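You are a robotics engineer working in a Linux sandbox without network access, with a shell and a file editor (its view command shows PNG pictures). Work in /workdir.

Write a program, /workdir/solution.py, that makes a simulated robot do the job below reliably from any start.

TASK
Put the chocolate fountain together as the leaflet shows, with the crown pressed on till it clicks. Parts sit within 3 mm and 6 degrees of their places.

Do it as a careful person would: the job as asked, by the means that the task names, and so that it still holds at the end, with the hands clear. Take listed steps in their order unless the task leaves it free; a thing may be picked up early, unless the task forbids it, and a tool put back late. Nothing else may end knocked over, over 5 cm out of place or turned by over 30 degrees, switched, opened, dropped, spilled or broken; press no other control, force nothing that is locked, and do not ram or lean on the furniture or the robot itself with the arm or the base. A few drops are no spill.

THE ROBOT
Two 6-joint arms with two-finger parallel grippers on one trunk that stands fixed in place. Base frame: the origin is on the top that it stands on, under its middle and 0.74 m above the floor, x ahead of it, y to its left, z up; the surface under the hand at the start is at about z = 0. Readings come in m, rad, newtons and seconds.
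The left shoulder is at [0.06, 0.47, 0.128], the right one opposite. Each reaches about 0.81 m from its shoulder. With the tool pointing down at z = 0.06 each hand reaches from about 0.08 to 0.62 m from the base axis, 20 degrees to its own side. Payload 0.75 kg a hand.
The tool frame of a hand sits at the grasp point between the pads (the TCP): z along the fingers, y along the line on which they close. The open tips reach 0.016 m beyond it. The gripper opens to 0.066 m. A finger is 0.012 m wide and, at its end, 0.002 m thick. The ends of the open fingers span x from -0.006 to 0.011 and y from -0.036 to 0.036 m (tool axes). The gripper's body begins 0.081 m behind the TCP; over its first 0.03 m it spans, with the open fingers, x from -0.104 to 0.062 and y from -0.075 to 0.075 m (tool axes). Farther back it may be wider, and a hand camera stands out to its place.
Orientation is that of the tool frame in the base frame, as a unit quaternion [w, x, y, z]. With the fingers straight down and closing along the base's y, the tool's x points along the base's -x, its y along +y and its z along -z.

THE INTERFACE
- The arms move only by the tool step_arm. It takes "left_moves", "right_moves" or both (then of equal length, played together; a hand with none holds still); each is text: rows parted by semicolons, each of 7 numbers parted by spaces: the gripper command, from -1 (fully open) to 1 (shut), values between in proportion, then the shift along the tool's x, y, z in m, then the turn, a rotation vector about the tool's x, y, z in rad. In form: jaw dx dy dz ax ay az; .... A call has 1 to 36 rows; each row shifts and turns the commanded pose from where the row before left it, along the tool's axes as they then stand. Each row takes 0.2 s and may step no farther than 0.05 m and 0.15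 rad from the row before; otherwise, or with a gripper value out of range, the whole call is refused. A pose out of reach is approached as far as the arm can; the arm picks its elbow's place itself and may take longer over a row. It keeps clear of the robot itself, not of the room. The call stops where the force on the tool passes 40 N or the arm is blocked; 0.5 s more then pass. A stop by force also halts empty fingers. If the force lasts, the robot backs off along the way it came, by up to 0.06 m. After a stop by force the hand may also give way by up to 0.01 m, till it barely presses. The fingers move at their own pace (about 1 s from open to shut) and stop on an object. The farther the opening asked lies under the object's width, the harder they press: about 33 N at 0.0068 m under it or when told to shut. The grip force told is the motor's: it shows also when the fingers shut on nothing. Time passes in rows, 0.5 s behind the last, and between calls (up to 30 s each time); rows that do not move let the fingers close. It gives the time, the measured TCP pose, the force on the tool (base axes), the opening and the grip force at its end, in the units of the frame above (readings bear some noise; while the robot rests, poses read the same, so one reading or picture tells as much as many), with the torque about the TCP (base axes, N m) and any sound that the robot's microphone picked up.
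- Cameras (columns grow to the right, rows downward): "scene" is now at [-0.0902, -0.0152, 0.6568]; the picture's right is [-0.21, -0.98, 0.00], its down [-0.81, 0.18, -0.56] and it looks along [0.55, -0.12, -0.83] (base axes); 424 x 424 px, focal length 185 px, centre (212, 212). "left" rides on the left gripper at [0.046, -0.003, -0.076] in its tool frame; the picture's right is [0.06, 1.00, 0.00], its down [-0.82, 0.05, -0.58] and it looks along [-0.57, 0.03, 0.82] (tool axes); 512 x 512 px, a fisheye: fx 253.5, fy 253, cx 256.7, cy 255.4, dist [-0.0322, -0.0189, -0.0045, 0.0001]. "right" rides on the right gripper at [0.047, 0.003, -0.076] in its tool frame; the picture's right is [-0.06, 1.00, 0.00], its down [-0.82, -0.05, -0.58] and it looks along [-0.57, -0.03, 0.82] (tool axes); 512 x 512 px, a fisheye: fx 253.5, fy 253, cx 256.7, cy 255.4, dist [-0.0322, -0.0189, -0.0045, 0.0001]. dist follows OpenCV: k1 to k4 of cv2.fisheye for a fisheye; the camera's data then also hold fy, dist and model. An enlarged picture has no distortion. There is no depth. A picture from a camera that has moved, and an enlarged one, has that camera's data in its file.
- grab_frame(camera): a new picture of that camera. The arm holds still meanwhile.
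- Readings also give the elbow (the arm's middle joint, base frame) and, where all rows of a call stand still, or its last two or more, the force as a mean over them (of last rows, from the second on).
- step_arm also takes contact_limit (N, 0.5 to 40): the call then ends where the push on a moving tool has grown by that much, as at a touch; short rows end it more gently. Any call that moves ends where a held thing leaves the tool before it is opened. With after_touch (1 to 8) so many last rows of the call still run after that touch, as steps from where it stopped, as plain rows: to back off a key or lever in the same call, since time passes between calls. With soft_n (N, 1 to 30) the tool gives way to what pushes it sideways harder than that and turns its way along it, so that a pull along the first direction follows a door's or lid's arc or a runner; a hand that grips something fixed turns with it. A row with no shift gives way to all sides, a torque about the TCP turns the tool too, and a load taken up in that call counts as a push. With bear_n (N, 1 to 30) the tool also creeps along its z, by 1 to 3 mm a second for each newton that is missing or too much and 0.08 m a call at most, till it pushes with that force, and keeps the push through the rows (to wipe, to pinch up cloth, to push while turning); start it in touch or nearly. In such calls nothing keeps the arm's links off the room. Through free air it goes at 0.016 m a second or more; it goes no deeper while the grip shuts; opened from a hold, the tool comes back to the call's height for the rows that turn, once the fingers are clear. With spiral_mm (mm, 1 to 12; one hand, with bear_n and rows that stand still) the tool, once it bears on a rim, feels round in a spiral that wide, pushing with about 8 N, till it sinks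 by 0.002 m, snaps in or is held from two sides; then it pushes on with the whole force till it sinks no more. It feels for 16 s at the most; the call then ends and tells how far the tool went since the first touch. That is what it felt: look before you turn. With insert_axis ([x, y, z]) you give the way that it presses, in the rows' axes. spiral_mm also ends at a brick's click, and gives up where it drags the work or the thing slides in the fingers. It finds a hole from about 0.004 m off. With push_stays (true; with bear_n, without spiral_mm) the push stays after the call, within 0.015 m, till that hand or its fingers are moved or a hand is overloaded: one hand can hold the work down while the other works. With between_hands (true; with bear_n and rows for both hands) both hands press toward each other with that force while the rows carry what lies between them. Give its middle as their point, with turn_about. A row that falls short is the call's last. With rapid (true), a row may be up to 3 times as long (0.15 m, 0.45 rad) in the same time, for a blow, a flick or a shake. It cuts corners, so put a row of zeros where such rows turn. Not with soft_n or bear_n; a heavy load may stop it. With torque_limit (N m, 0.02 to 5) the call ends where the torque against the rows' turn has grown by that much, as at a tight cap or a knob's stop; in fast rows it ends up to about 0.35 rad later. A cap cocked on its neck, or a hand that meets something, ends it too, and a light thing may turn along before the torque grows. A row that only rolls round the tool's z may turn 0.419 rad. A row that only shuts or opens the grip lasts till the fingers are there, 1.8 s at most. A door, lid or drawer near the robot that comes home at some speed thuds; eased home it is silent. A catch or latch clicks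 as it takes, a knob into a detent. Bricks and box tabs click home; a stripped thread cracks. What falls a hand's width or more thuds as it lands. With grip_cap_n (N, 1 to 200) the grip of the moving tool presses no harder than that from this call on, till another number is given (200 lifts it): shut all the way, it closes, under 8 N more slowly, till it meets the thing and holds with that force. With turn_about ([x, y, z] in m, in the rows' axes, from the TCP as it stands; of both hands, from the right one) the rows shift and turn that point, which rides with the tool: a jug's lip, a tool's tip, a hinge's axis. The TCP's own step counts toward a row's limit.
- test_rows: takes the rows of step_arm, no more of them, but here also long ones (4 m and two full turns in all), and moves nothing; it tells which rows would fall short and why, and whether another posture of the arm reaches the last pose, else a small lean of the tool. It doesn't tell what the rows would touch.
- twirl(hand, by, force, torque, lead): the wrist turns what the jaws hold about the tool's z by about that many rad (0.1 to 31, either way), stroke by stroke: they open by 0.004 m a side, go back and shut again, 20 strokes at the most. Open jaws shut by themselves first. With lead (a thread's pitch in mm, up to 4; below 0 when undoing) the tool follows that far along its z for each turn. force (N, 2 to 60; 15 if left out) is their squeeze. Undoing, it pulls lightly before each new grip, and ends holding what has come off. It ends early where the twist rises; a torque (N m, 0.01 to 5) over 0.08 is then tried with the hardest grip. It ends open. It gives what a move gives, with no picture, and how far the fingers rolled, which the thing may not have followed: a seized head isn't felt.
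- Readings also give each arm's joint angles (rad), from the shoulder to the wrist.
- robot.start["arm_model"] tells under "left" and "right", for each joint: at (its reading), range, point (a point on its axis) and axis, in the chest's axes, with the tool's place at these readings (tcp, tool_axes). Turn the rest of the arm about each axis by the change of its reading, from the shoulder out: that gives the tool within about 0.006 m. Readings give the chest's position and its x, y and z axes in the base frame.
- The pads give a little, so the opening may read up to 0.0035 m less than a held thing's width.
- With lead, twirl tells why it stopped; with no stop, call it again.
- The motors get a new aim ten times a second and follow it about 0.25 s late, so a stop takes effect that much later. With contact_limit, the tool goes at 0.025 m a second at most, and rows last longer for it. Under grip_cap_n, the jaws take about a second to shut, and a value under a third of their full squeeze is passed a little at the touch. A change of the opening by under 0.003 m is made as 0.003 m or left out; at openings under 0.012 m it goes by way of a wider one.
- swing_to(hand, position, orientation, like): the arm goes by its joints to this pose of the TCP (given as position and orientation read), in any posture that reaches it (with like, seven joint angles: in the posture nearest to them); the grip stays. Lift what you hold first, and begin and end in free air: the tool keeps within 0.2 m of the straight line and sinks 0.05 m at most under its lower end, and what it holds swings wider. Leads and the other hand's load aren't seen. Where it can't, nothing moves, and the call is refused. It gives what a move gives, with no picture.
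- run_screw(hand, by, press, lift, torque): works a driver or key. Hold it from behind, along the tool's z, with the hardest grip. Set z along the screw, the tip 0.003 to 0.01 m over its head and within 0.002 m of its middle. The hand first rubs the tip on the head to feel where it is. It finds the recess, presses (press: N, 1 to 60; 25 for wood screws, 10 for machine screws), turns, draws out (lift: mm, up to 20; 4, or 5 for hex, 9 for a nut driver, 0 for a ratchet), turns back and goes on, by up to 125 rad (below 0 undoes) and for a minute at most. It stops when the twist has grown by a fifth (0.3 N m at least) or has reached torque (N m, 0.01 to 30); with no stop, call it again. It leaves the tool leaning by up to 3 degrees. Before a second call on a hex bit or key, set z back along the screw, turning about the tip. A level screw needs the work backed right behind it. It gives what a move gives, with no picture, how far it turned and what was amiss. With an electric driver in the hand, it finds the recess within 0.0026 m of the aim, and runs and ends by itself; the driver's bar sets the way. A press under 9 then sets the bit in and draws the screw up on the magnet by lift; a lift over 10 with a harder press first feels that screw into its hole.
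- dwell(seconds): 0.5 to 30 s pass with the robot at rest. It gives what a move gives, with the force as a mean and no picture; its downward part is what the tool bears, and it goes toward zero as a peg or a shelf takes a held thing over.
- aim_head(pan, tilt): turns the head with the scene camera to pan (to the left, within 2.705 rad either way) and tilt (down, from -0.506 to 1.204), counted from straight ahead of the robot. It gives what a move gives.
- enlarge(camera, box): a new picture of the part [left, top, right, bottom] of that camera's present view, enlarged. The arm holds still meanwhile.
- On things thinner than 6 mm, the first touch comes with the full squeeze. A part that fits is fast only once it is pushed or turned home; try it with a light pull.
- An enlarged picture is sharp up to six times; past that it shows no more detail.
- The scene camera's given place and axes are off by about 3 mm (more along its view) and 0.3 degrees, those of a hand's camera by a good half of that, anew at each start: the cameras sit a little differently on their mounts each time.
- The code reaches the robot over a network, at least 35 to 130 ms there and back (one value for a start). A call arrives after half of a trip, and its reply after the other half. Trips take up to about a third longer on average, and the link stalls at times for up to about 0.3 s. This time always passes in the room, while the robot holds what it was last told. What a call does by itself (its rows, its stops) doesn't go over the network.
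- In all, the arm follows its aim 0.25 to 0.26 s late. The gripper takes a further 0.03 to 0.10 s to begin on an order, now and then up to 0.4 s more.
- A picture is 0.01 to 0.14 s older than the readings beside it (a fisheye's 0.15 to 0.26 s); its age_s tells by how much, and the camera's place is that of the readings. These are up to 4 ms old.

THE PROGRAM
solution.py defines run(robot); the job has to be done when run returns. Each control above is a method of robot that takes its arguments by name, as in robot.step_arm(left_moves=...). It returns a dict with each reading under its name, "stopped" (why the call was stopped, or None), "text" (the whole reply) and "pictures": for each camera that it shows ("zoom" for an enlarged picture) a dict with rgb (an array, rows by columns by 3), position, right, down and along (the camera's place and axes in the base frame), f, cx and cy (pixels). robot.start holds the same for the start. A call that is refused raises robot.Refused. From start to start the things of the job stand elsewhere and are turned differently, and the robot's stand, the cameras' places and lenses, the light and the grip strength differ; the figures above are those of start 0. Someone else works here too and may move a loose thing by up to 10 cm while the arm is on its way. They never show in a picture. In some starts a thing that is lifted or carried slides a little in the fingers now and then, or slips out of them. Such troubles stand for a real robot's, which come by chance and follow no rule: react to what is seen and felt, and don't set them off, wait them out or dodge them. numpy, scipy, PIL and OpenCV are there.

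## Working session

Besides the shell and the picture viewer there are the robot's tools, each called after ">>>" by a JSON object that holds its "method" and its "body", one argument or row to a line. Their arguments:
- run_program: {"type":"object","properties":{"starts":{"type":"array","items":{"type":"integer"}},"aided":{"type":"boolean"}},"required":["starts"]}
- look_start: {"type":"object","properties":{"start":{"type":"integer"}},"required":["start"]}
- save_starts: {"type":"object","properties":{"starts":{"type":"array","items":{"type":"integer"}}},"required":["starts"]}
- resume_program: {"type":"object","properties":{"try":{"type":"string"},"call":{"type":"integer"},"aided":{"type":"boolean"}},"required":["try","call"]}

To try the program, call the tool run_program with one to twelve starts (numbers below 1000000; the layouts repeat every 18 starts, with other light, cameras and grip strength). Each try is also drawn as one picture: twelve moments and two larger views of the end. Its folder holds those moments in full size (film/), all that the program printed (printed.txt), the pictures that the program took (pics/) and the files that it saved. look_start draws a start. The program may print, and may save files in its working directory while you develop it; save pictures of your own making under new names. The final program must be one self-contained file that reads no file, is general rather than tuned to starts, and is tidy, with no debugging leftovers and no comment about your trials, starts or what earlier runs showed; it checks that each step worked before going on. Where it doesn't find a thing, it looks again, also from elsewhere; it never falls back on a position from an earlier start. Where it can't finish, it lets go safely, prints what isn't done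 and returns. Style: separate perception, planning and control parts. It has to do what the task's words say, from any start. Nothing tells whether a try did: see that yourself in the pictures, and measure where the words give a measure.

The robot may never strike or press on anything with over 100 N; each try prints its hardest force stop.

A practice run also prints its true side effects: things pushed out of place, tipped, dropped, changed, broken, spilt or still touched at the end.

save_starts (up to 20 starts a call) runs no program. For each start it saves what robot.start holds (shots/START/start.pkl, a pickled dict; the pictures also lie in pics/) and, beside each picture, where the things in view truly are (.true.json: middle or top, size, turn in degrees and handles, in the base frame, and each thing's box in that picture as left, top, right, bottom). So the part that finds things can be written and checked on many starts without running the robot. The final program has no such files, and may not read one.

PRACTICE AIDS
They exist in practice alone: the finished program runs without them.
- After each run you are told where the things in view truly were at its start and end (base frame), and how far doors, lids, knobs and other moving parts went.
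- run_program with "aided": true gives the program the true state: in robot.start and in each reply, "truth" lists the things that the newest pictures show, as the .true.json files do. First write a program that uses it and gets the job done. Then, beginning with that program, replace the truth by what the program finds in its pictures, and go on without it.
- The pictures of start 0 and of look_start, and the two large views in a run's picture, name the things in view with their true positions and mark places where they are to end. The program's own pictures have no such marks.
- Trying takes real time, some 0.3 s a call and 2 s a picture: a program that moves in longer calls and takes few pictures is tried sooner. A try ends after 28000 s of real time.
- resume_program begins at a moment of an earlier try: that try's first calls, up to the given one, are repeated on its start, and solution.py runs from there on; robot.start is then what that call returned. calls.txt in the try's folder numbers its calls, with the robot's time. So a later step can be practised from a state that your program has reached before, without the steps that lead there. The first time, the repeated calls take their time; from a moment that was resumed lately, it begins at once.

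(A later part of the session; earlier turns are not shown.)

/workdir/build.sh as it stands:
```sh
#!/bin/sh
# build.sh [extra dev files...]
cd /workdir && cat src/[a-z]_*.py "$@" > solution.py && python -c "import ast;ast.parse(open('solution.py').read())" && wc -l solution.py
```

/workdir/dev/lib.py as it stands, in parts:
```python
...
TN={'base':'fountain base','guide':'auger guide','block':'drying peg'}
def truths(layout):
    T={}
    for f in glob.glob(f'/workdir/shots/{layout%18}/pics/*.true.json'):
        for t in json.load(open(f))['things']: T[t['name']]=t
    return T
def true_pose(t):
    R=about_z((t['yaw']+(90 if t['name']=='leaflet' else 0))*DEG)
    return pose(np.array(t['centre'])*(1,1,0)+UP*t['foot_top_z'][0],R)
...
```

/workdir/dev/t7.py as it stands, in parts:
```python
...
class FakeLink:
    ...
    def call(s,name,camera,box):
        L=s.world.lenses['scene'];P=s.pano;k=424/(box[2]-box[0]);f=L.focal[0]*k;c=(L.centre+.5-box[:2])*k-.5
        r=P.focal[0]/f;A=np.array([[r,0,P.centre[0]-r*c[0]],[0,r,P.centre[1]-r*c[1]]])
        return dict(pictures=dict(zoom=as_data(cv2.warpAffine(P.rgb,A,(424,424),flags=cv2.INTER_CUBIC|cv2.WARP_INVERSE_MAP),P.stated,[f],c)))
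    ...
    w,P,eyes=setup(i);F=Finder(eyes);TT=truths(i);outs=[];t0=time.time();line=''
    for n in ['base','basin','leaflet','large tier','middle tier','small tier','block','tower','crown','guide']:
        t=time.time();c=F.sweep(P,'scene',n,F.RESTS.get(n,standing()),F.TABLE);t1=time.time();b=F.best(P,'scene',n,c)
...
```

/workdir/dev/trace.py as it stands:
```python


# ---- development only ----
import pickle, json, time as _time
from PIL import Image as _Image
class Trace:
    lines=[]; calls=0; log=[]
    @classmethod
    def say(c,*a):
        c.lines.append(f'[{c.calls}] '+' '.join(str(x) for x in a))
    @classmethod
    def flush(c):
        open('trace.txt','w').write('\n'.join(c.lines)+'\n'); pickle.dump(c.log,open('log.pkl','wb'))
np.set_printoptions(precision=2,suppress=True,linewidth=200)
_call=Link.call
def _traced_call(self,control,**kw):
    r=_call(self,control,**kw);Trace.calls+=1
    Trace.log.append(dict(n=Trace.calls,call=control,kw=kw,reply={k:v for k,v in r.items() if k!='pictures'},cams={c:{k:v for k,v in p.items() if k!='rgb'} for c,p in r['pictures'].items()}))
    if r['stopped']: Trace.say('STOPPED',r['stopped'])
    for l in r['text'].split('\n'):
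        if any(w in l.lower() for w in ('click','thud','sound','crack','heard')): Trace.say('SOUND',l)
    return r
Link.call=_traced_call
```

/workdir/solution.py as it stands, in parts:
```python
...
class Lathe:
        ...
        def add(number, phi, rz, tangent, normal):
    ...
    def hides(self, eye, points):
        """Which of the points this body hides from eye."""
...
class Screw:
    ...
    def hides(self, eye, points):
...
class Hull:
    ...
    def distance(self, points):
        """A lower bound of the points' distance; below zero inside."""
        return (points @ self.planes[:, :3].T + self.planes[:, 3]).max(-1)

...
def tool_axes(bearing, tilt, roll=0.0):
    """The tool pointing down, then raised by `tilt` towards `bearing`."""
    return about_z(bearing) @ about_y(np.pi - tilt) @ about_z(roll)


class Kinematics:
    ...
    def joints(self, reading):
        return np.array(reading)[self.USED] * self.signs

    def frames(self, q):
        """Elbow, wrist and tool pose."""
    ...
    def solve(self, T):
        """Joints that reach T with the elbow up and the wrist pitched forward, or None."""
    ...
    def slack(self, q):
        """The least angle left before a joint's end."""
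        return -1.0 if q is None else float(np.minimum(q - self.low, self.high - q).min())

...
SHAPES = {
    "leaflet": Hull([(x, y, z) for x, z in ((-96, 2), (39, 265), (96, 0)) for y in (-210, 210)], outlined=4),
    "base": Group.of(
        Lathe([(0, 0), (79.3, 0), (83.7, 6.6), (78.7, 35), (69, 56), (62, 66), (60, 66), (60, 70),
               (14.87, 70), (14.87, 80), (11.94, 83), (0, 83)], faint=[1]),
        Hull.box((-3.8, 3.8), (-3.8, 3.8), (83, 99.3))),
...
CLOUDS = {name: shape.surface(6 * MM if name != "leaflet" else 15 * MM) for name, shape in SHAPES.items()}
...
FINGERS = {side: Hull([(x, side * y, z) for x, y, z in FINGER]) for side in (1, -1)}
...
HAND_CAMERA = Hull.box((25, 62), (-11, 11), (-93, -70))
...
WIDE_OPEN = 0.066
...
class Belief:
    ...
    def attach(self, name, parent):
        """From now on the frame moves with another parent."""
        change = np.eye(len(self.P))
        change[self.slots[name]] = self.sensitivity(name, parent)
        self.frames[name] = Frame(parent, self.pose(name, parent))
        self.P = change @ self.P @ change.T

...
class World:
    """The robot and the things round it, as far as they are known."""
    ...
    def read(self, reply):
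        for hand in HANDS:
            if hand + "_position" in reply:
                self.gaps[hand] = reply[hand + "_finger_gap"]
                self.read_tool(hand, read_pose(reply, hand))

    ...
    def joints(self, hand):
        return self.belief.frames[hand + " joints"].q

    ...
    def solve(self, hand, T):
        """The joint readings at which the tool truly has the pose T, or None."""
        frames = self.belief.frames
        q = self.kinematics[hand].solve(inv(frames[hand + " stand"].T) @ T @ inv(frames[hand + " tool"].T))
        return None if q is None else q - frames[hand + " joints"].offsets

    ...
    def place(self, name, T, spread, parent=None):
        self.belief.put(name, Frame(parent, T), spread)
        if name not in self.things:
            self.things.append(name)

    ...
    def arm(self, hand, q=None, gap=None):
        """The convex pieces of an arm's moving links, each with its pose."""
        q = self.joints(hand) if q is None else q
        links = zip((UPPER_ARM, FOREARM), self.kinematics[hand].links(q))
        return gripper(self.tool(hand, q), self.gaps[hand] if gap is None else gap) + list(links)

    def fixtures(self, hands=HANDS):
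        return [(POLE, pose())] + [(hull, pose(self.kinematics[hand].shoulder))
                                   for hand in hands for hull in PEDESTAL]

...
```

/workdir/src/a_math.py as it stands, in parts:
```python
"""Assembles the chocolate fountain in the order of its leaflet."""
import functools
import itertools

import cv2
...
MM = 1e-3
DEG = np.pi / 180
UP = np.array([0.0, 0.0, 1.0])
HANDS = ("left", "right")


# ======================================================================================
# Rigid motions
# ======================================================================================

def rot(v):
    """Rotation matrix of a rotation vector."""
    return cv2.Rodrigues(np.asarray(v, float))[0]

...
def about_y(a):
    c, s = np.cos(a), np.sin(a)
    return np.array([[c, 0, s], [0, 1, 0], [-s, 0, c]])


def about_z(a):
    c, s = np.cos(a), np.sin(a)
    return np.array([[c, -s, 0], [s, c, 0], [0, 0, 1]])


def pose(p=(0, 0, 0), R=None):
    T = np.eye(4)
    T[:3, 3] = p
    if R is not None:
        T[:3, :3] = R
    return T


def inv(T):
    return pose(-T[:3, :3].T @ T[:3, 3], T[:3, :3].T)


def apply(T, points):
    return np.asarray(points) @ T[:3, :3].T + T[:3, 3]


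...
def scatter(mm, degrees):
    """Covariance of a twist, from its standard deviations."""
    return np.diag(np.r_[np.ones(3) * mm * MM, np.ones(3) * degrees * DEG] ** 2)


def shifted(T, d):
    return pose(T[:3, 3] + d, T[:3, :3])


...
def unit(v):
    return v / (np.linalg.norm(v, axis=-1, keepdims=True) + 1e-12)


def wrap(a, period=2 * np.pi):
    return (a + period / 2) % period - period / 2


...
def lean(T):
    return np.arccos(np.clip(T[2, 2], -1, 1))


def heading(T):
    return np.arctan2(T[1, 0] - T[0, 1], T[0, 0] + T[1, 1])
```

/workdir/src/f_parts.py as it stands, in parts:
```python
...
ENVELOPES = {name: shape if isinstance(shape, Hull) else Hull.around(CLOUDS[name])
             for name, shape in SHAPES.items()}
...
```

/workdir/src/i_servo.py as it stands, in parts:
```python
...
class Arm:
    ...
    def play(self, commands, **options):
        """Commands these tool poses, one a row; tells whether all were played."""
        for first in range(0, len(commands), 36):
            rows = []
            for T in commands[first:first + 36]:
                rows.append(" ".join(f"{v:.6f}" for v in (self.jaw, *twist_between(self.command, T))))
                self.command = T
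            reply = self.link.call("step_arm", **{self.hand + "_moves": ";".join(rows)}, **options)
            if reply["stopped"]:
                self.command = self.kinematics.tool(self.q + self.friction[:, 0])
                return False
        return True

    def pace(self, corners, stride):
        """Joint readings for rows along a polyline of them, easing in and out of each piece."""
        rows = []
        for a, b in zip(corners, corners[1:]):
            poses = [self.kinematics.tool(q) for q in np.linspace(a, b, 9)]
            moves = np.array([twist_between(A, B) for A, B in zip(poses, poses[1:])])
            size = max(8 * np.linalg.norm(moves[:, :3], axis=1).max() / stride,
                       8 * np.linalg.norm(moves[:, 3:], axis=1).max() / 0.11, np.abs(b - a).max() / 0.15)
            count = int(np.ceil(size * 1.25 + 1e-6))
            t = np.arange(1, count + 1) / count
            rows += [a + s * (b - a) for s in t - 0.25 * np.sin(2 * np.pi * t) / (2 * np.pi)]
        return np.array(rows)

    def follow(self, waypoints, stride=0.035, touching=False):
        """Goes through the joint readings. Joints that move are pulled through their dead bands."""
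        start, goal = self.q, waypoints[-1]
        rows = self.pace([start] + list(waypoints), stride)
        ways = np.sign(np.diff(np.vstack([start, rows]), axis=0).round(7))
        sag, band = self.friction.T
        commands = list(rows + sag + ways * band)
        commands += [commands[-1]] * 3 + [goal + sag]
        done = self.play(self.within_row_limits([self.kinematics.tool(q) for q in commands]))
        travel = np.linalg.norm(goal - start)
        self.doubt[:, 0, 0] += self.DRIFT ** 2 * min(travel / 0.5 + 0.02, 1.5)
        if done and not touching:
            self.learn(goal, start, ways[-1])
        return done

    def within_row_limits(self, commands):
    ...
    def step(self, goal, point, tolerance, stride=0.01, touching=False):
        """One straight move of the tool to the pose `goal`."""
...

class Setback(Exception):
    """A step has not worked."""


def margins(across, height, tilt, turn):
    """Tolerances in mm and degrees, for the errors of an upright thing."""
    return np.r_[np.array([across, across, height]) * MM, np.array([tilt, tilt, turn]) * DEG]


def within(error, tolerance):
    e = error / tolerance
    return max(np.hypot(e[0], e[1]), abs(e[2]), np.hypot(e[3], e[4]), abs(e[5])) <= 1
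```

```bash
cd /workdir
cat > src/j_plan.py <<'E'
# ======================================================================================
# Planning: the leaflet's steps, grasps, viewpoints and routes
# ======================================================================================

@dataclasses.dataclass
class Step:
    """One step of the leaflet; lengths in mm.

    The part ends `seat` above the foot of the part `on`. `holds` gives, for each way to hold it,
    the height of the fingertips on it and its width there; `tilts` the tool's tilts, best first.
    Each of the `gates` is a height above the seat at which it is lined up, and how closely."""
    part: str
    on: str
    seat: float
    holds: tuple
    tilts: tuple
    gates: tuple
    play: float = 0.3


STEPS = (
    Step("basin", "base", 70, ((4.5, 36.5),), (25, 15, 32), ((48, 2.5), (17, 0.8))),
    Step("auger", "base", 83, ((132, 12),), (40, 30, 50, 20), ((45, 2.0), (23, 0.3))),
    Step("tower", "basin", 2, ((90, 40.8), (54, 46.8)), (50, 57, 63, 43),
         ((195, 2.5), (135, 1.2), (60, 1.0), (18, 0.8)), play=0.8),
    Step("large tier", "tower", 29, ((25, 53),), (45, 52, 38, 58), ((168, 2.5), (80, 1.5), (40, 0.6))),
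    Step("middle tier", "tower", 65, ((25, 47),), (45, 38, 52, 58), ((132, 2.5), (84, 1.2), (40, 0.6))),
    Step("small tier", "tower", 101, ((25, 41),), (45, 38, 52, 58), ((96, 2.5), (48, 0.5))),
    Step("crown", "tower", 158.6, ((8, 54),), (35, 45, 25, 55), ((40, 2.0), (11, 0.4)), play=0.15),
    Step("guide", "crown", 2.45, ((19, 17.8),), (35, 45, 25, 55), ((42, 2.0), (24, 0.8), (11, 0.6)), play=0.2),
)


@dataclasses.dataclass
class Grasp:
    """How a hand holds an upright part, and from which bearings it fetches and fits it."""
    hand: str
    tips: float
    width: float
    tilt: float
    fetch: float = 0.0
    fit: float = 0.0

    def tool(self, foot, bearing, back=0.0):
        """The tool's pose for a part whose foot is at that point."""
        c, s = np.cos(self.tilt), np.sin(self.tilt)
        at = about_z(bearing) @ (-max(16 * s - 5.5 * c - 3, 0), 0, self.tips + 16 * c + 5.5 * s)
        return pose(foot + at * MM, tool_axes(bearing, self.tilt)) @ pose((0, 0, -back))

    @property
    def opening(self):
        return min((self.width + 22) * MM, WIDE_OPEN)


def bearing_of(T):
    """The bearing to which a tool with a level closing line is raised."""
    return np.arctan2(-T[0, 1], T[1, 1])


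class Planner:
    """Chooses poses and routes that keep the arms clear of everything known."""

    WALL = 0.76
    ROOM = 0.025
    APPROACH = 0.08

    def __init__(self, world):
        self.world = world

    def obstacles(self, hand, but=(), other_arm=True):
        world, other = self.world, other_hand(hand)
        things = [apply(world.pose(name), CLOUDS[name]) for name in world.things
                  if name not in but and name != world.load(hand)]
        hulls = world.fixtures([other]) + (world.arm(other) if other_arm else [])
        return np.vstack(things + [apply(T, hull.cloud) for hull, T in hulls])

    def clearance(self, hand, q, points, gap=None, load=None, table=True):
        """The least distance of an arm, and of a load (name, pose in the tool), from the points, the
        wall, the table and its own stand; larger distances than 0.06 m are not told apart."""
        *pieces, upper_arm, forearm = self.world.arm(hand, q, gap)
        if load:
            pieces.append((ENVELOPES[load[0]], self.world.tool(hand, q) @ load[1]))
        corners = np.vstack([apply(T, hull.corners) for hull, T in pieces])
        least = min(0.06, self.WALL - corners[:, 0].max(), corners[:, 2].min() if table else 1)
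        own = np.vstack([apply(T, hull.cloud) for hull, T in self.world.fixtures([hand])[1:] + [upper_arm]])
        for group, cloud in ((pieces + [upper_arm, forearm], points), (pieces, own)):
            for hull, T in group:
                off = cloud - apply(T, hull.middle)
                near = np.einsum("ij,ij->i", off, off) < (hull.reach + least) ** 2
                if near.any():
                    least = min(least, hull.distance(apply(inv(T), cloud[near])).min())
        return least

    def strain(self, hand, q):
        """How awkward a posture is; infinite near the limits of the joints and of the reach."""
        if self.world.kinematics[hand].slack(q) < 5 * DEG or q[4] < 13 * DEG or q[2] < 30 * DEG:
            return np.inf
        pitch, elbow, roll = q[4] / DEG, q[2] / DEG, q[3] / DEG
        return (roll / 80) ** 2 + (max(32 - pitch, 0) / 16) ** 2 + (max(55 - elbow, 0) / 25) ** 2

    def cost(self, hand, poses, points, gap, least=0.004):
        """The cost of taking the open hand through these poses."""
        postures = [self.world.solve(hand, T) for T in poses]
        strain = max(self.strain(hand, q) for q in postures)
        if strain == np.inf:
            return strain
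        room = min(self.clearance(hand, q, points, gap, table=False) for q in postures)
        low = min(apply(T, HAND_CAMERA.corners)[:, 2].min() for T in poses)
        return np.inf if min(room, low) < least else strain + (max(0.02 - min(room, low), 0) / 0.01) ** 2

    def seat(self, step):
        """The foot of the step's part when it is in its place."""
        return apply(self.world.pose(step.on), UP * step.seat * MM)

    def fetch_cost(self, grasp, part, bearing, points):
        foot = self.world.pose(part)[:3, 3]
        poses = [grasp.tool(foot, bearing, back) for back in (0, 0.035, self.APPROACH)]
        return self.cost(grasp.hand, poses + [grasp.tool(foot + 0.04 * UP, bearing)], points, grasp.opening)

    def fit_cost(self, grasp, step, bearing, points):
        seat, top = self.seat(step), step.gates[0][0] * MM
        poses = [grasp.tool(seat + h * UP, bearing) for h in (0, top / 3, top)]
        poses += [grasp.tool(seat, bearing, back) for back in (0.03, self.APPROACH)]
        return self.cost(grasp.hand, poses, points, grasp.width * MM + 0.008, least=0.002)

    def grasps(self, step):
        """The ways to fetch and fit the step's part with one hand, best first."""
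        world, found = self.world, []
        square = wrap(heading(world.pose(step.on)) - heading(world.pose(step.part)), np.pi / 2)
        turn = square if step.part == "auger" else 0
        for hand, (k, hold), (n, tilt) in itertools.product(HANDS, enumerate(step.holds), enumerate(step.tilts)):
            grasp, points = Grasp(hand, *hold, tilt * DEG), self.obstacles(hand, [step.part], other_arm=False)
            bearings = np.arange(36) * 10 * DEG
            fits = np.array([self.fit_cost(grasp, step, b + turn, points) for b in bearings])
            if fits.min() == np.inf:
                continue
            fetches = np.array([self.fetch_cost(grasp, step.part, b, points) for b in bearings])
            costs = fetches[:, None] * 0.6 + fits[None] + 0.3 * n + k
            if step.part == "auger":
                costs[np.subtract.outer(range(36), range(36)) % 9 != 0] = np.inf
            a, b = np.unravel_index(costs.argmin(), costs.shape)
            if costs[a, b] < np.inf:
                found.append((costs[a, b], dataclasses.replace(grasp, fetch=bearings[a], fit=bearings[b] + turn)))
        return [grasp for _, grasp in sorted(found, key=lambda item: item[0])]

    def viewpoint(self, hand, target, avoid=(), across=None):
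        """A posture in which the hand's camera sees a point, clear of the pieces `avoid`, and looking
        across the bearing `across` if it can."""
        world, points = self.world, self.obstacles(hand)
        points = np.vstack([points] + [apply(T, hull.cloud) for hull, T in avoid])
        straight, scene, options = world.kinematics[hand].bearing(target), world.pose("scene")[:3, 3], []
        for turn, rise, far in itertools.product(range(-75, 76, 15), (18, 28, 40, 55), (0.19, 0.23, 0.28, 0.35)):
            bearing = straight + turn * DEG
            eye = target - far * about_z(bearing) @ about_y(rise * DEG)[:, 0]
            T = pose(eye, tool_axes(bearing, (62 - rise) * DEG)) @ pose(-world.mounts[hand][:3, 3])
            q = world.solve(hand, T)
            cost = 0.3 * self.strain(hand, q) + far / 0.15 + rise / 30
            if across is not None:
                cost += 1.5 * np.cos(bearing - across) ** 2
            options.append((cost, q, eye, T))
        around = target + 0.02 * np.vstack([np.eye(3), -np.eye(3)])
        for cost, q, eye, T in sorted(options, key=lambda item: item[0]):
            if cost == np.inf:
                break
            blind = [(hull, B, eye) for hull, B in avoid if hull not in FINGERS.values()]
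            blind += [(hull, B, scene) for hull, B in world.arm(hand, q)]
            if self.clearance(hand, q, points, WIDE_OPEN) > 0.035 and not any(
                    hull.hides(apply(inv(B), e), apply(inv(B), around)).any() for hull, B, e in blind):
                return q
        return None

    def rest(self, hand, waist=None, tilt=25 * DEG, height=0.32):
        """The folded posture of an arm, turned outwards unless `waist` is given."""
        kinematics = self.world.kinematics[hand]
        waist = 0.35 * np.sign(kinematics.shoulder[1]) if waist is None else waist
        at = kinematics.shoulder * (1, 1, 0) + about_z(waist) @ (0.14 + 0.2 * np.sin(tilt), 0, height)
        return kinematics.solve(pose(at, tool_axes(waist, tilt)))

    def route(self, hand, goal, ignore=()):
        """Postures that lead from the present one to `goal`: the shortest clear way over a few
        raised and folded ones."""
        world, start = self.world, self.world.joints(hand)
        name = world.load(hand)
        load = name and (name, world.pose(name, hand + " tool"))
        points, nodes = self.obstacles(hand, ignore), [start, goal]
        for q in (start, goal):
            T, inwards = world.tool(hand, q), about_z(q[0]) @ (-1, 0, 0)
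            tilt = np.clip(np.arccos(-T[2, 2]), 0, 60 * DEG)
            nodes += [world.solve(hand, shifted(T, up * UP + back * inwards))
                      for up, back in ((0.05, 0), (0.12, 0), (0.2, 0), (0.05, 0.1), (0.12, 0.1), (0.22, 0.1))]
            nodes += [self.rest(hand, q[0], tilt, height) for height in (0.32, 0.44)]
        nodes = nodes[:2] + [q for q in nodes[2:] if self.strain(hand, q) < np.inf]
        ends = [(q, self.clearance(hand, q, points, load=load)) for q in (start, goal)]
        weights = np.array([2, 2, 1.5, 0.4, 0.6, 0.3])

        def clear(a, b, room):
            for q in np.linspace(a, b, int(np.linalg.norm((a - b) * weights) / 0.09) + 3)[1:-1]:
                needed = min([room] + [have - 0.003 + 0.04 * np.linalg.norm((q - end) * weights)
                                       for end, have in ends])
                if self.clearance(hand, q, points, load=load) < needed:
                    return False
                if load and abs(lean(world.tool(hand, q) @ load[1]) - lean(world.pose(name))) > 35 * DEG:
                    return False
            return True

        for room in (self.ROOM, 0.4 * self.ROOM):
            queue, reached = [(0.0, [0])], set()
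            while queue:
                length, path = heapq.heappop(queue)
                if path[-1] in reached or (len(path) > 1 and not clear(nodes[path[-2]], nodes[path[-1]], room)):
                    continue
                if path[-1] == 1:
                    return [nodes[k] for k in path[1:]]
                reached.add(path[-1])
                for k in set(range(len(nodes))) - reached:
                    stretch = np.linalg.norm((nodes[k] - nodes[path[-1]]) * weights) + 0.1
                    heapq.heappush(queue, (length + stretch, path + [k]))
        return None


E
python - <<'E'
s=open('/workdir/src/a_math.py').read()
s=s.replace('import functools\nimport itertools\n','import dataclasses\nimport functools\nimport heapq\nimport itertools\n')
s=s.replace('''HANDS = ("left", "right")
''','''HANDS = ("left", "right")


class Setback(Exception):
    """A step has not worked."""


def other_hand(hand):
    return HANDS[hand == "left"]
''')
s=s.replace('''def shifted(T, d):''','''def margins(across, height, tilt, turn):
    """Tolerances for the errors of an upright thing, from mm and degrees."""
    return np.r_[np.array([across, across, height]) * MM, np.array([tilt, tilt, turn]) * DEG]


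def within(error, tolerance):
    e = error / tolerance
    return max(np.hypot(e[0], e[1]), abs(e[2]), np.hypot(e[3], e[4]), abs(e[5])) <= 1


def shifted(T, d):''')
open('/workdir/src/a_math.py','w').write(s)
s=open('/workdir/src/i_servo.py').read()
s=s[:s.index('class Setback')]
s=s.replace('''    def pace(self, corners, stride):''','''    def anchor(self):
        """Gives the arm a command that is known outright, where it stands; rows only ever add to it."""
        self.command = self.kinematics.tool(self.q + self.friction[:, 0])
        x, y, z, w = Rotation.from_matrix(self.command[:3, :3]).as_quat()
        self.link.call("swing_to", hand=self.hand, position=self.command[:3, 3].tolist(),
                       orientation=[float(v) for v in (w, x, y, z)])

    def relax(self):
        """Ends any push, leaving the arm where it is."""
        self.play([self.kinematics.tool(self.q + self.friction[:, 0])])

    def pace(self, corners, stride):''')
s=s.replace('''        for first in range(0, len(commands), 36):
            rows = []''','''        commands = self.within_row_limits(commands)
        for first in range(0, len(commands), 36):
            rows = []''')
s=s.replace("self.play(self.within_row_limits([self.kinematics.tool(q) for q in commands]))","self.play([self.kinematics.tool(q) for q in commands])")
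open('/workdir/src/i_servo.py','w').write(s)
E
cat > dev/t10.py <<'E'
from lib import *
def true_world(i):
    w=World(pickle.load(open(f'/workdir/shots/{i}/start.pkl','rb')));TT=truths(i)
    for n in SHAPES:
        t=TT.get(TN.get(n,n)) or dict(name='leaflet',centre=[.67,.2,0],yaw=-90,foot_top_z=[0]);w.place(n,true_pose(t),scatter(1,1))
    P=Planner(w)
    for h in HANDS: w.belief.frames[h+' joints'].q=P.rest(h)
    return w,P
def setq(w,h,q): w.belief.frames[h+' joints'].q=q
if __name__=='__main__':
  for i in map(int,sys.argv[1:]):
    w,P=true_world(i);print('start',i)
    for st in STEPS:
        t=time.time();G=P.grasps(st);t=time.time()-t
        if not G: print('  ',st.part,'NONE')
        else:
            g=G[0];h=g.hand;o=other_hand(h);foot=w.pose(st.part)[:3,3];seat=P.seat(st);t1=time.time()
            r1=P.route(h,w.solve(h,g.tool(foot,g.fetch,P.APPROACH)));qp=w.solve(h,g.tool(foot,g.fetch));setq(w,h,qp);w.gaps[h]=g.width*MM
            w.belief.attach(st.part,h+' tool');setq(w,h,w.solve(h,g.tool(foot+.04*UP,g.fetch)))
            qt=w.solve(h,g.tool(seat+st.gates[0][0]*MM*UP,g.fit));r2=P.route(h,qt);setq(w,h,qt)
            qs=w.solve(h,g.tool(seat,g.fit));avoid=w.arm(h,qs)+w.arm(h,w.solve(h,g.tool(seat,g.fit,P.APPROACH)))+[(ENVELOPES[st.part],pose(seat))]*0
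            tg=seat+st.gates[-1][0]*MM*UP;v=P.viewpoint(o,tg,avoid,g.fit);r3=v is not None and P.route(o,v)
            vv=''
            if v is not None:
                e=apply(w.tool(o,v),w.mounts[o][:3,3])-tg;vv=f'far {np.linalg.norm(e):.2f} rise {np.arcsin(unit(e)[2])/DEG:.0f} across {abs(wrap(np.arctan2(-e[1],-e[0])-g.fit))/DEG:.0f}'
            print(f'   {st.part:11s} n={len(G)} {h:5s} tips {g.tips} tilt {g.tilt/DEG:.0f} pick {np.round(qp[2:5]/DEG)} fit {np.round(qs[2:5]/DEG)} top {np.round(qt[2:5]/DEG)} routes {r1 and len(r1)} {r2 and len(r2)} {r3 and len(r3)} {vv} t {t:.1f} {time.time()-t1:.1f}')
            setq(w,h,P.rest(h));w.gaps[h]=.066
        w.place(st.part,pose(UP*st.seat*MM),scatter(1,1),st.on)
E
python dev/t10.py 0 1 2 > /tmp/a.txt 2>&1 & python dev/t10.py 4 7 8 > /tmp/b.txt 2>&1; wait; cat /tmp/a.txt /tmp/b.txt
```

```text
start 0
   basin       n=3 left  tips 4.5 tilt 25 pick [81. -6. 88.] fit [74.  8. 51.] top [68.  7. 58.] routes 1 3 2 far 0.28 rise 18 across 96 t 1.7 2.0
   auger       n=4 right tips 132 tilt 40 pick [103.  16.  32.] fit [111.  -5.  41.] top [103.  -5.  49.] routes 1 3 1 far 0.23 rise 18 across 119 t 1.6 1.9
   tower       n=8 right tips 90 tilt 50 pick [72. 45. 95.] fit [96. 50. 82.] top [ 59.  52. 106.] routes 1 2 1 far 0.23 rise 18 across 88 t 2.9 1.2
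   large tier  n=4 right tips 25 tilt 45 pick [125.  13.  85.] fit [85. 41. 92.] top [ 55.  46. 115.] routes 1 3 1 far 0.19 rise 18 across 113 t 1.9 1.4
   middle tier n=4 right tips 25 tilt 45 pick [127.  13.  84.] fit [122.  33.  28.] top [100.  19.  52.] routes 1 2 2 far 0.19 rise 18 across 122 t 1.8 2.8
   small tier  n=8 left  tips 25 tilt 45 pick [ 58. -48.  58.] fit [84.  4. 36.] top [65.  3. 55.] routes 1 3 2 far 0.23 rise 18 across 91 t 1.9 2.3
   crown       n=3 left  tips 8 tilt 35 pick [130.  10.  75.] fit [62.  2. 61.] top [52.  2. 70.] routes 1 2 2 far 0.19 rise 18 across 106 t 1.4 2.4
   guide       n=3 left  tips 19 tilt 35 pick [106. -10.  86.] fit [ 57. -13.  68.] top [ 43. -13.  78.] routes 1 2 2 far 0.19 rise 18 across 111 t 1.6 2.4
start 1
   basin       n=5 left  tips 4.5 tilt 25 pick [81.  6. 88.] fit [ 75. -17.  54.] top [ 70. -16.  62.] routes 1 3 2 far 0.28 rise 28 across 120 t 1.9 2.3
   auger       n=4 right tips 132 tilt 40 pick [118. -32.  35.] fit [106.   8.  41.] top [98.  7. 50.] routes 1 2 1 far 0.23 rise 28 across 111 t 1.7 1.8
   tower       n=8 right tips 90 tilt 50 pick [ 75.  41. 100.] fit [96. 52. 74.] top [59. 51. 98.] routes 1 2 1 far 0.23 rise 18 across 100 t 3.1 1.3
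   large tier  n=4 right tips 25 tilt 45 pick [107.  13.  92.] fit [91. 46. 78.] top [ 64.  46. 100.] routes 1 3 1 far 0.23 rise 18 across 90 t 2.1 1.3
   middle tier n=4 right tips 25 tilt 45 pick [131.  13.  83.] fit [117. -33.  29.] top [ 95. -19.  52.] routes 1 None 1 far 0.23 rise 18 across 90 t 1.8 2.5
   small tier  n=7 left  tips 25 tilt 45 pick [47.  2. 32.] fit [88.  0. 35.] top [70.  0. 53.] routes 1 3 2 far 0.23 rise 18 across 90 t 1.8 1.8
   crown       n=4 left  tips 8 tilt 35 pick [118.   9.  80.] fit [68.  0. 60.] top [58.  0. 68.] routes 1 2 2 far 0.19 rise 18 across 105 t 1.9 2.4
   guide       n=3 left  tips 19 tilt 35 pick [69. 28. 90.] fit [64.  8. 63.] top [52.  8. 73.] routes 1 2 1 far 0.19 rise 18 across 110 t 1.6 1.4
start 2
   basin       n=3 left  tips 4.5 tilt 25 pick [124.   8.  70.] fit [96.  2. 41.] top [91.  2. 49.] routes 1 2 2 far 0.28 rise 18 across 112 t 2.1 2.4
   auger       n=4 right tips 132 tilt 40 pick [97. 16. 33.] fit [100. -14.  43.] top [ 92. -12.  51.] routes 1 3 1 far 0.23 rise 18 across 119 t 1.7 2.1
   tower       n=8 right tips 90 tilt 50 pick [ 91. -26. 106.] fit [114. -52.  31.] top [ 80. -28.  61.] routes 2 2 1 far 0.23 rise 18 across 108 t 3.7 2.2
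   large tier  n=4 right tips 25 tilt 45 pick [106.  19.  91.] fit [90. 48. 73.] top [62. 45. 94.] routes 1 3 1 far 0.23 rise 18 across 87 t 2.3 1.4
   middle tier n=4 right tips 25 tilt 45 pick [ 81.  17. 103.] fit [111.  35.  32.] top [90. 22. 54.] routes 1 2 1 far 0.19 rise 18 across 122 t 1.9 1.8
   small tier  n=8 left  tips 25 tilt 45 pick [ 59. -47.  76.] fit [102.   6.  32.] top [85.  4. 50.] routes 2 4 2 far 0.19 rise 18 across 112 t 2.4 2.7
   crown       n=4 left  tips 8 tilt 35 pick [78. 19. 93.] fit [84. -6. 55.] top [76. -6. 63.] routes 1 3 2 far 0.19 rise 18 across 107 t 2.1 2.1
   guide       n=4 left  tips 19 tilt 35 pick [128.  11.  77.] fit [82.  3. 57.] top [72.  3. 66.] routes 1 2 2 far 0.19 rise 18 across 112 t 2.0 2.6
start 4
   basin       n=3 left  tips 4.5 tilt 25 pick [116.   6.  73.] fit [109. -11.  38.] top [104.  -9.  47.] routes 1 3 1 far 0.28 rise 18 across 106 t 1.5 1.8
   auger       n=3 right tips 132 tilt 40 pick [49. -3. 50.] fit [62. -6. 53.] top [51. -6. 62.] routes 1 2 1 far 0.23 rise 18 across 87 t 1.0 1.5
   tower       n=14 right tips 90 tilt 50 pick [65. 48. 91.] fit [84. 10. 25.] top [39.  5. 65.] routes 1 2 2 far 0.23 rise 18 across 82 t 3.2 1.7
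   large tier  n=8 right tips 25 tilt 45 pick [ 85.  15. 102.] fit [82.  8. 28.] top [52.  4. 59.] routes 1 3 2 far 0.19 rise 18 across 112 t 2.0 1.7
   middle tier n=4 right tips 25 tilt 45 pick [126. -14.  85.] fit [78.  7. 34.] top [52.  4. 59.] routes 1 None 1 far 0.19 rise 18 across 112 t 1.7 2.0
   small tier  n=4 left  tips 25 tilt 45 pick [ 74. -38.  91.] fit [113.  -7.  30.] top [96. -5. 48.] routes 1 2 1 far 0.19 rise 18 across 111 t 1.6 1.8
   crown       n=4 left  tips 8 tilt 35 pick [ 77. -13.  96.] fit [97. -3. 53.] top [89. -3. 60.] routes 1 2 1 far 0.19 rise 18 across 111 t 1.5 1.4
   guide       n=4 left  tips 19 tilt 35 pick [116.   8.  82.] fit [ 91. -20.  61.] top [ 83. -18.  69.] routes 1 2 1 far 0.19 rise 18 across 116 t 1.6 1.6
start 7
   basin       n=5 left  tips 4.5 tilt 25 pick [95.  6. 81.] fit [64. 10. 55.] top [58.  9. 63.] routes 1 2 1 far 0.28 rise 18 across 93 t 1.8 1.6
   auger       n=4 right tips 132 tilt 40 pick [116.  40.  43.] fit [106. -10.  42.] top [98. -9. 50.] routes 1 2 1 far 0.23 rise 18 across 88 t 1.5 1.8
   tower       n=8 right tips 90 tilt 50 pick [102.  19. 105.] fit [ 94. -52.  77.] top [ 56. -51. 101.] routes 2 None 1 far 0.23 rise 18 across 87 t 3.2 2.1
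   large tier  n=4 right tips 25 tilt 45 pick [123.  11.  86.] fit [ 89. -45.  81.] top [ 61. -46. 103.] routes 1 None 1 far 0.23 rise 18 across 92 t 1.7 1.8
   middle tier n=4 right tips 25 tilt 45 pick [ 64. -46.  79.] fit [116. -37.  32.] top [ 95. -23.  54.] routes 1 3 1 far 0.19 rise 18 across 107 t 1.5 1.8
   small tier  n=8 left  tips 25 tilt 45 pick [ 52. -37.  42.] fit [76. -5. 39.] top [56. -3. 58.] routes 1 3 1 far 0.19 rise 18 across 113 t 1.8 1.4
   crown       n=3 left  tips 8 tilt 45 pick [ 82.  -9. 103.] fit [69. -4. 46.] top [60. -3. 54.] routes 1 None 1 far 0.19 rise 18 across 113 t 1.5 2.4
   guide       n=3 left  tips 19 tilt 35 pick [112.   9.  83.] fit [49. -2. 68.] top [31. -2. 81.] routes 1 2 1 far 0.19 rise 18 across 113 t 1.5 1.6
start 8
   basin       n=6 right tips 4.5 tilt 25 pick [60.  0. 48.] fit [112.   0.  36.] top [107.   0.  45.] routes 2 2 1 far 0.28 rise 18 across 129 t 2.2 2.2
   auger       n=4 right tips 132 tilt 40 pick [ 88.  26. 105.] fit [108.  -3.  41.] top [100.  -3.  49.] routes 1 2 1 far 0.23 rise 18 across 126 t 2.0 2.1
   tower       n=16 left  tips 90 tilt 50 pick [ 71. -49.  39.] fit [ 99. -40.  28.] top [ 63. -20.  61.] routes 1 3 1 far 0.23 rise 18 across 126 t 3.9 1.5
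   large tier  n=5 right tips 25 tilt 45 pick [127. -28.  80.] fit [ 91. -45.  81.] top [ 63. -46. 103.] routes 1 3 1 far 0.19 rise 18 across 109 t 2.2 2.0
   middle tier n=4 right tips 25 tilt 45 pick [65. 43. 87.] fit [118. -39.  33.] top [ 96. -25.  55.] routes 1 2 1 far 0.19 rise 18 across 109 t 1.8 2.3
   small tier  n=8 right tips 25 tilt 45 pick [61. 47. 75.] fit [115.   1.  30.] top [99.  1. 48.] routes 1 3 2 far 0.19 rise 18 across 114 t 2.2 1.9
   crown       n=4 left  tips 8 tilt 35 pick [130. -11.  75.] fit [73. -5. 58.] top [63. -5. 67.] routes 1 2 2 far 0.19 rise 18 across 104 t 1.9 2.7
   guide       n=4 left  tips 19 tilt 35 pick [86.  7. 95.] fit [69. 11. 63.] top [58. 10. 71.] routes 1 2 1 far 0.19 rise 18 across 114 t 2.0 1.5
```

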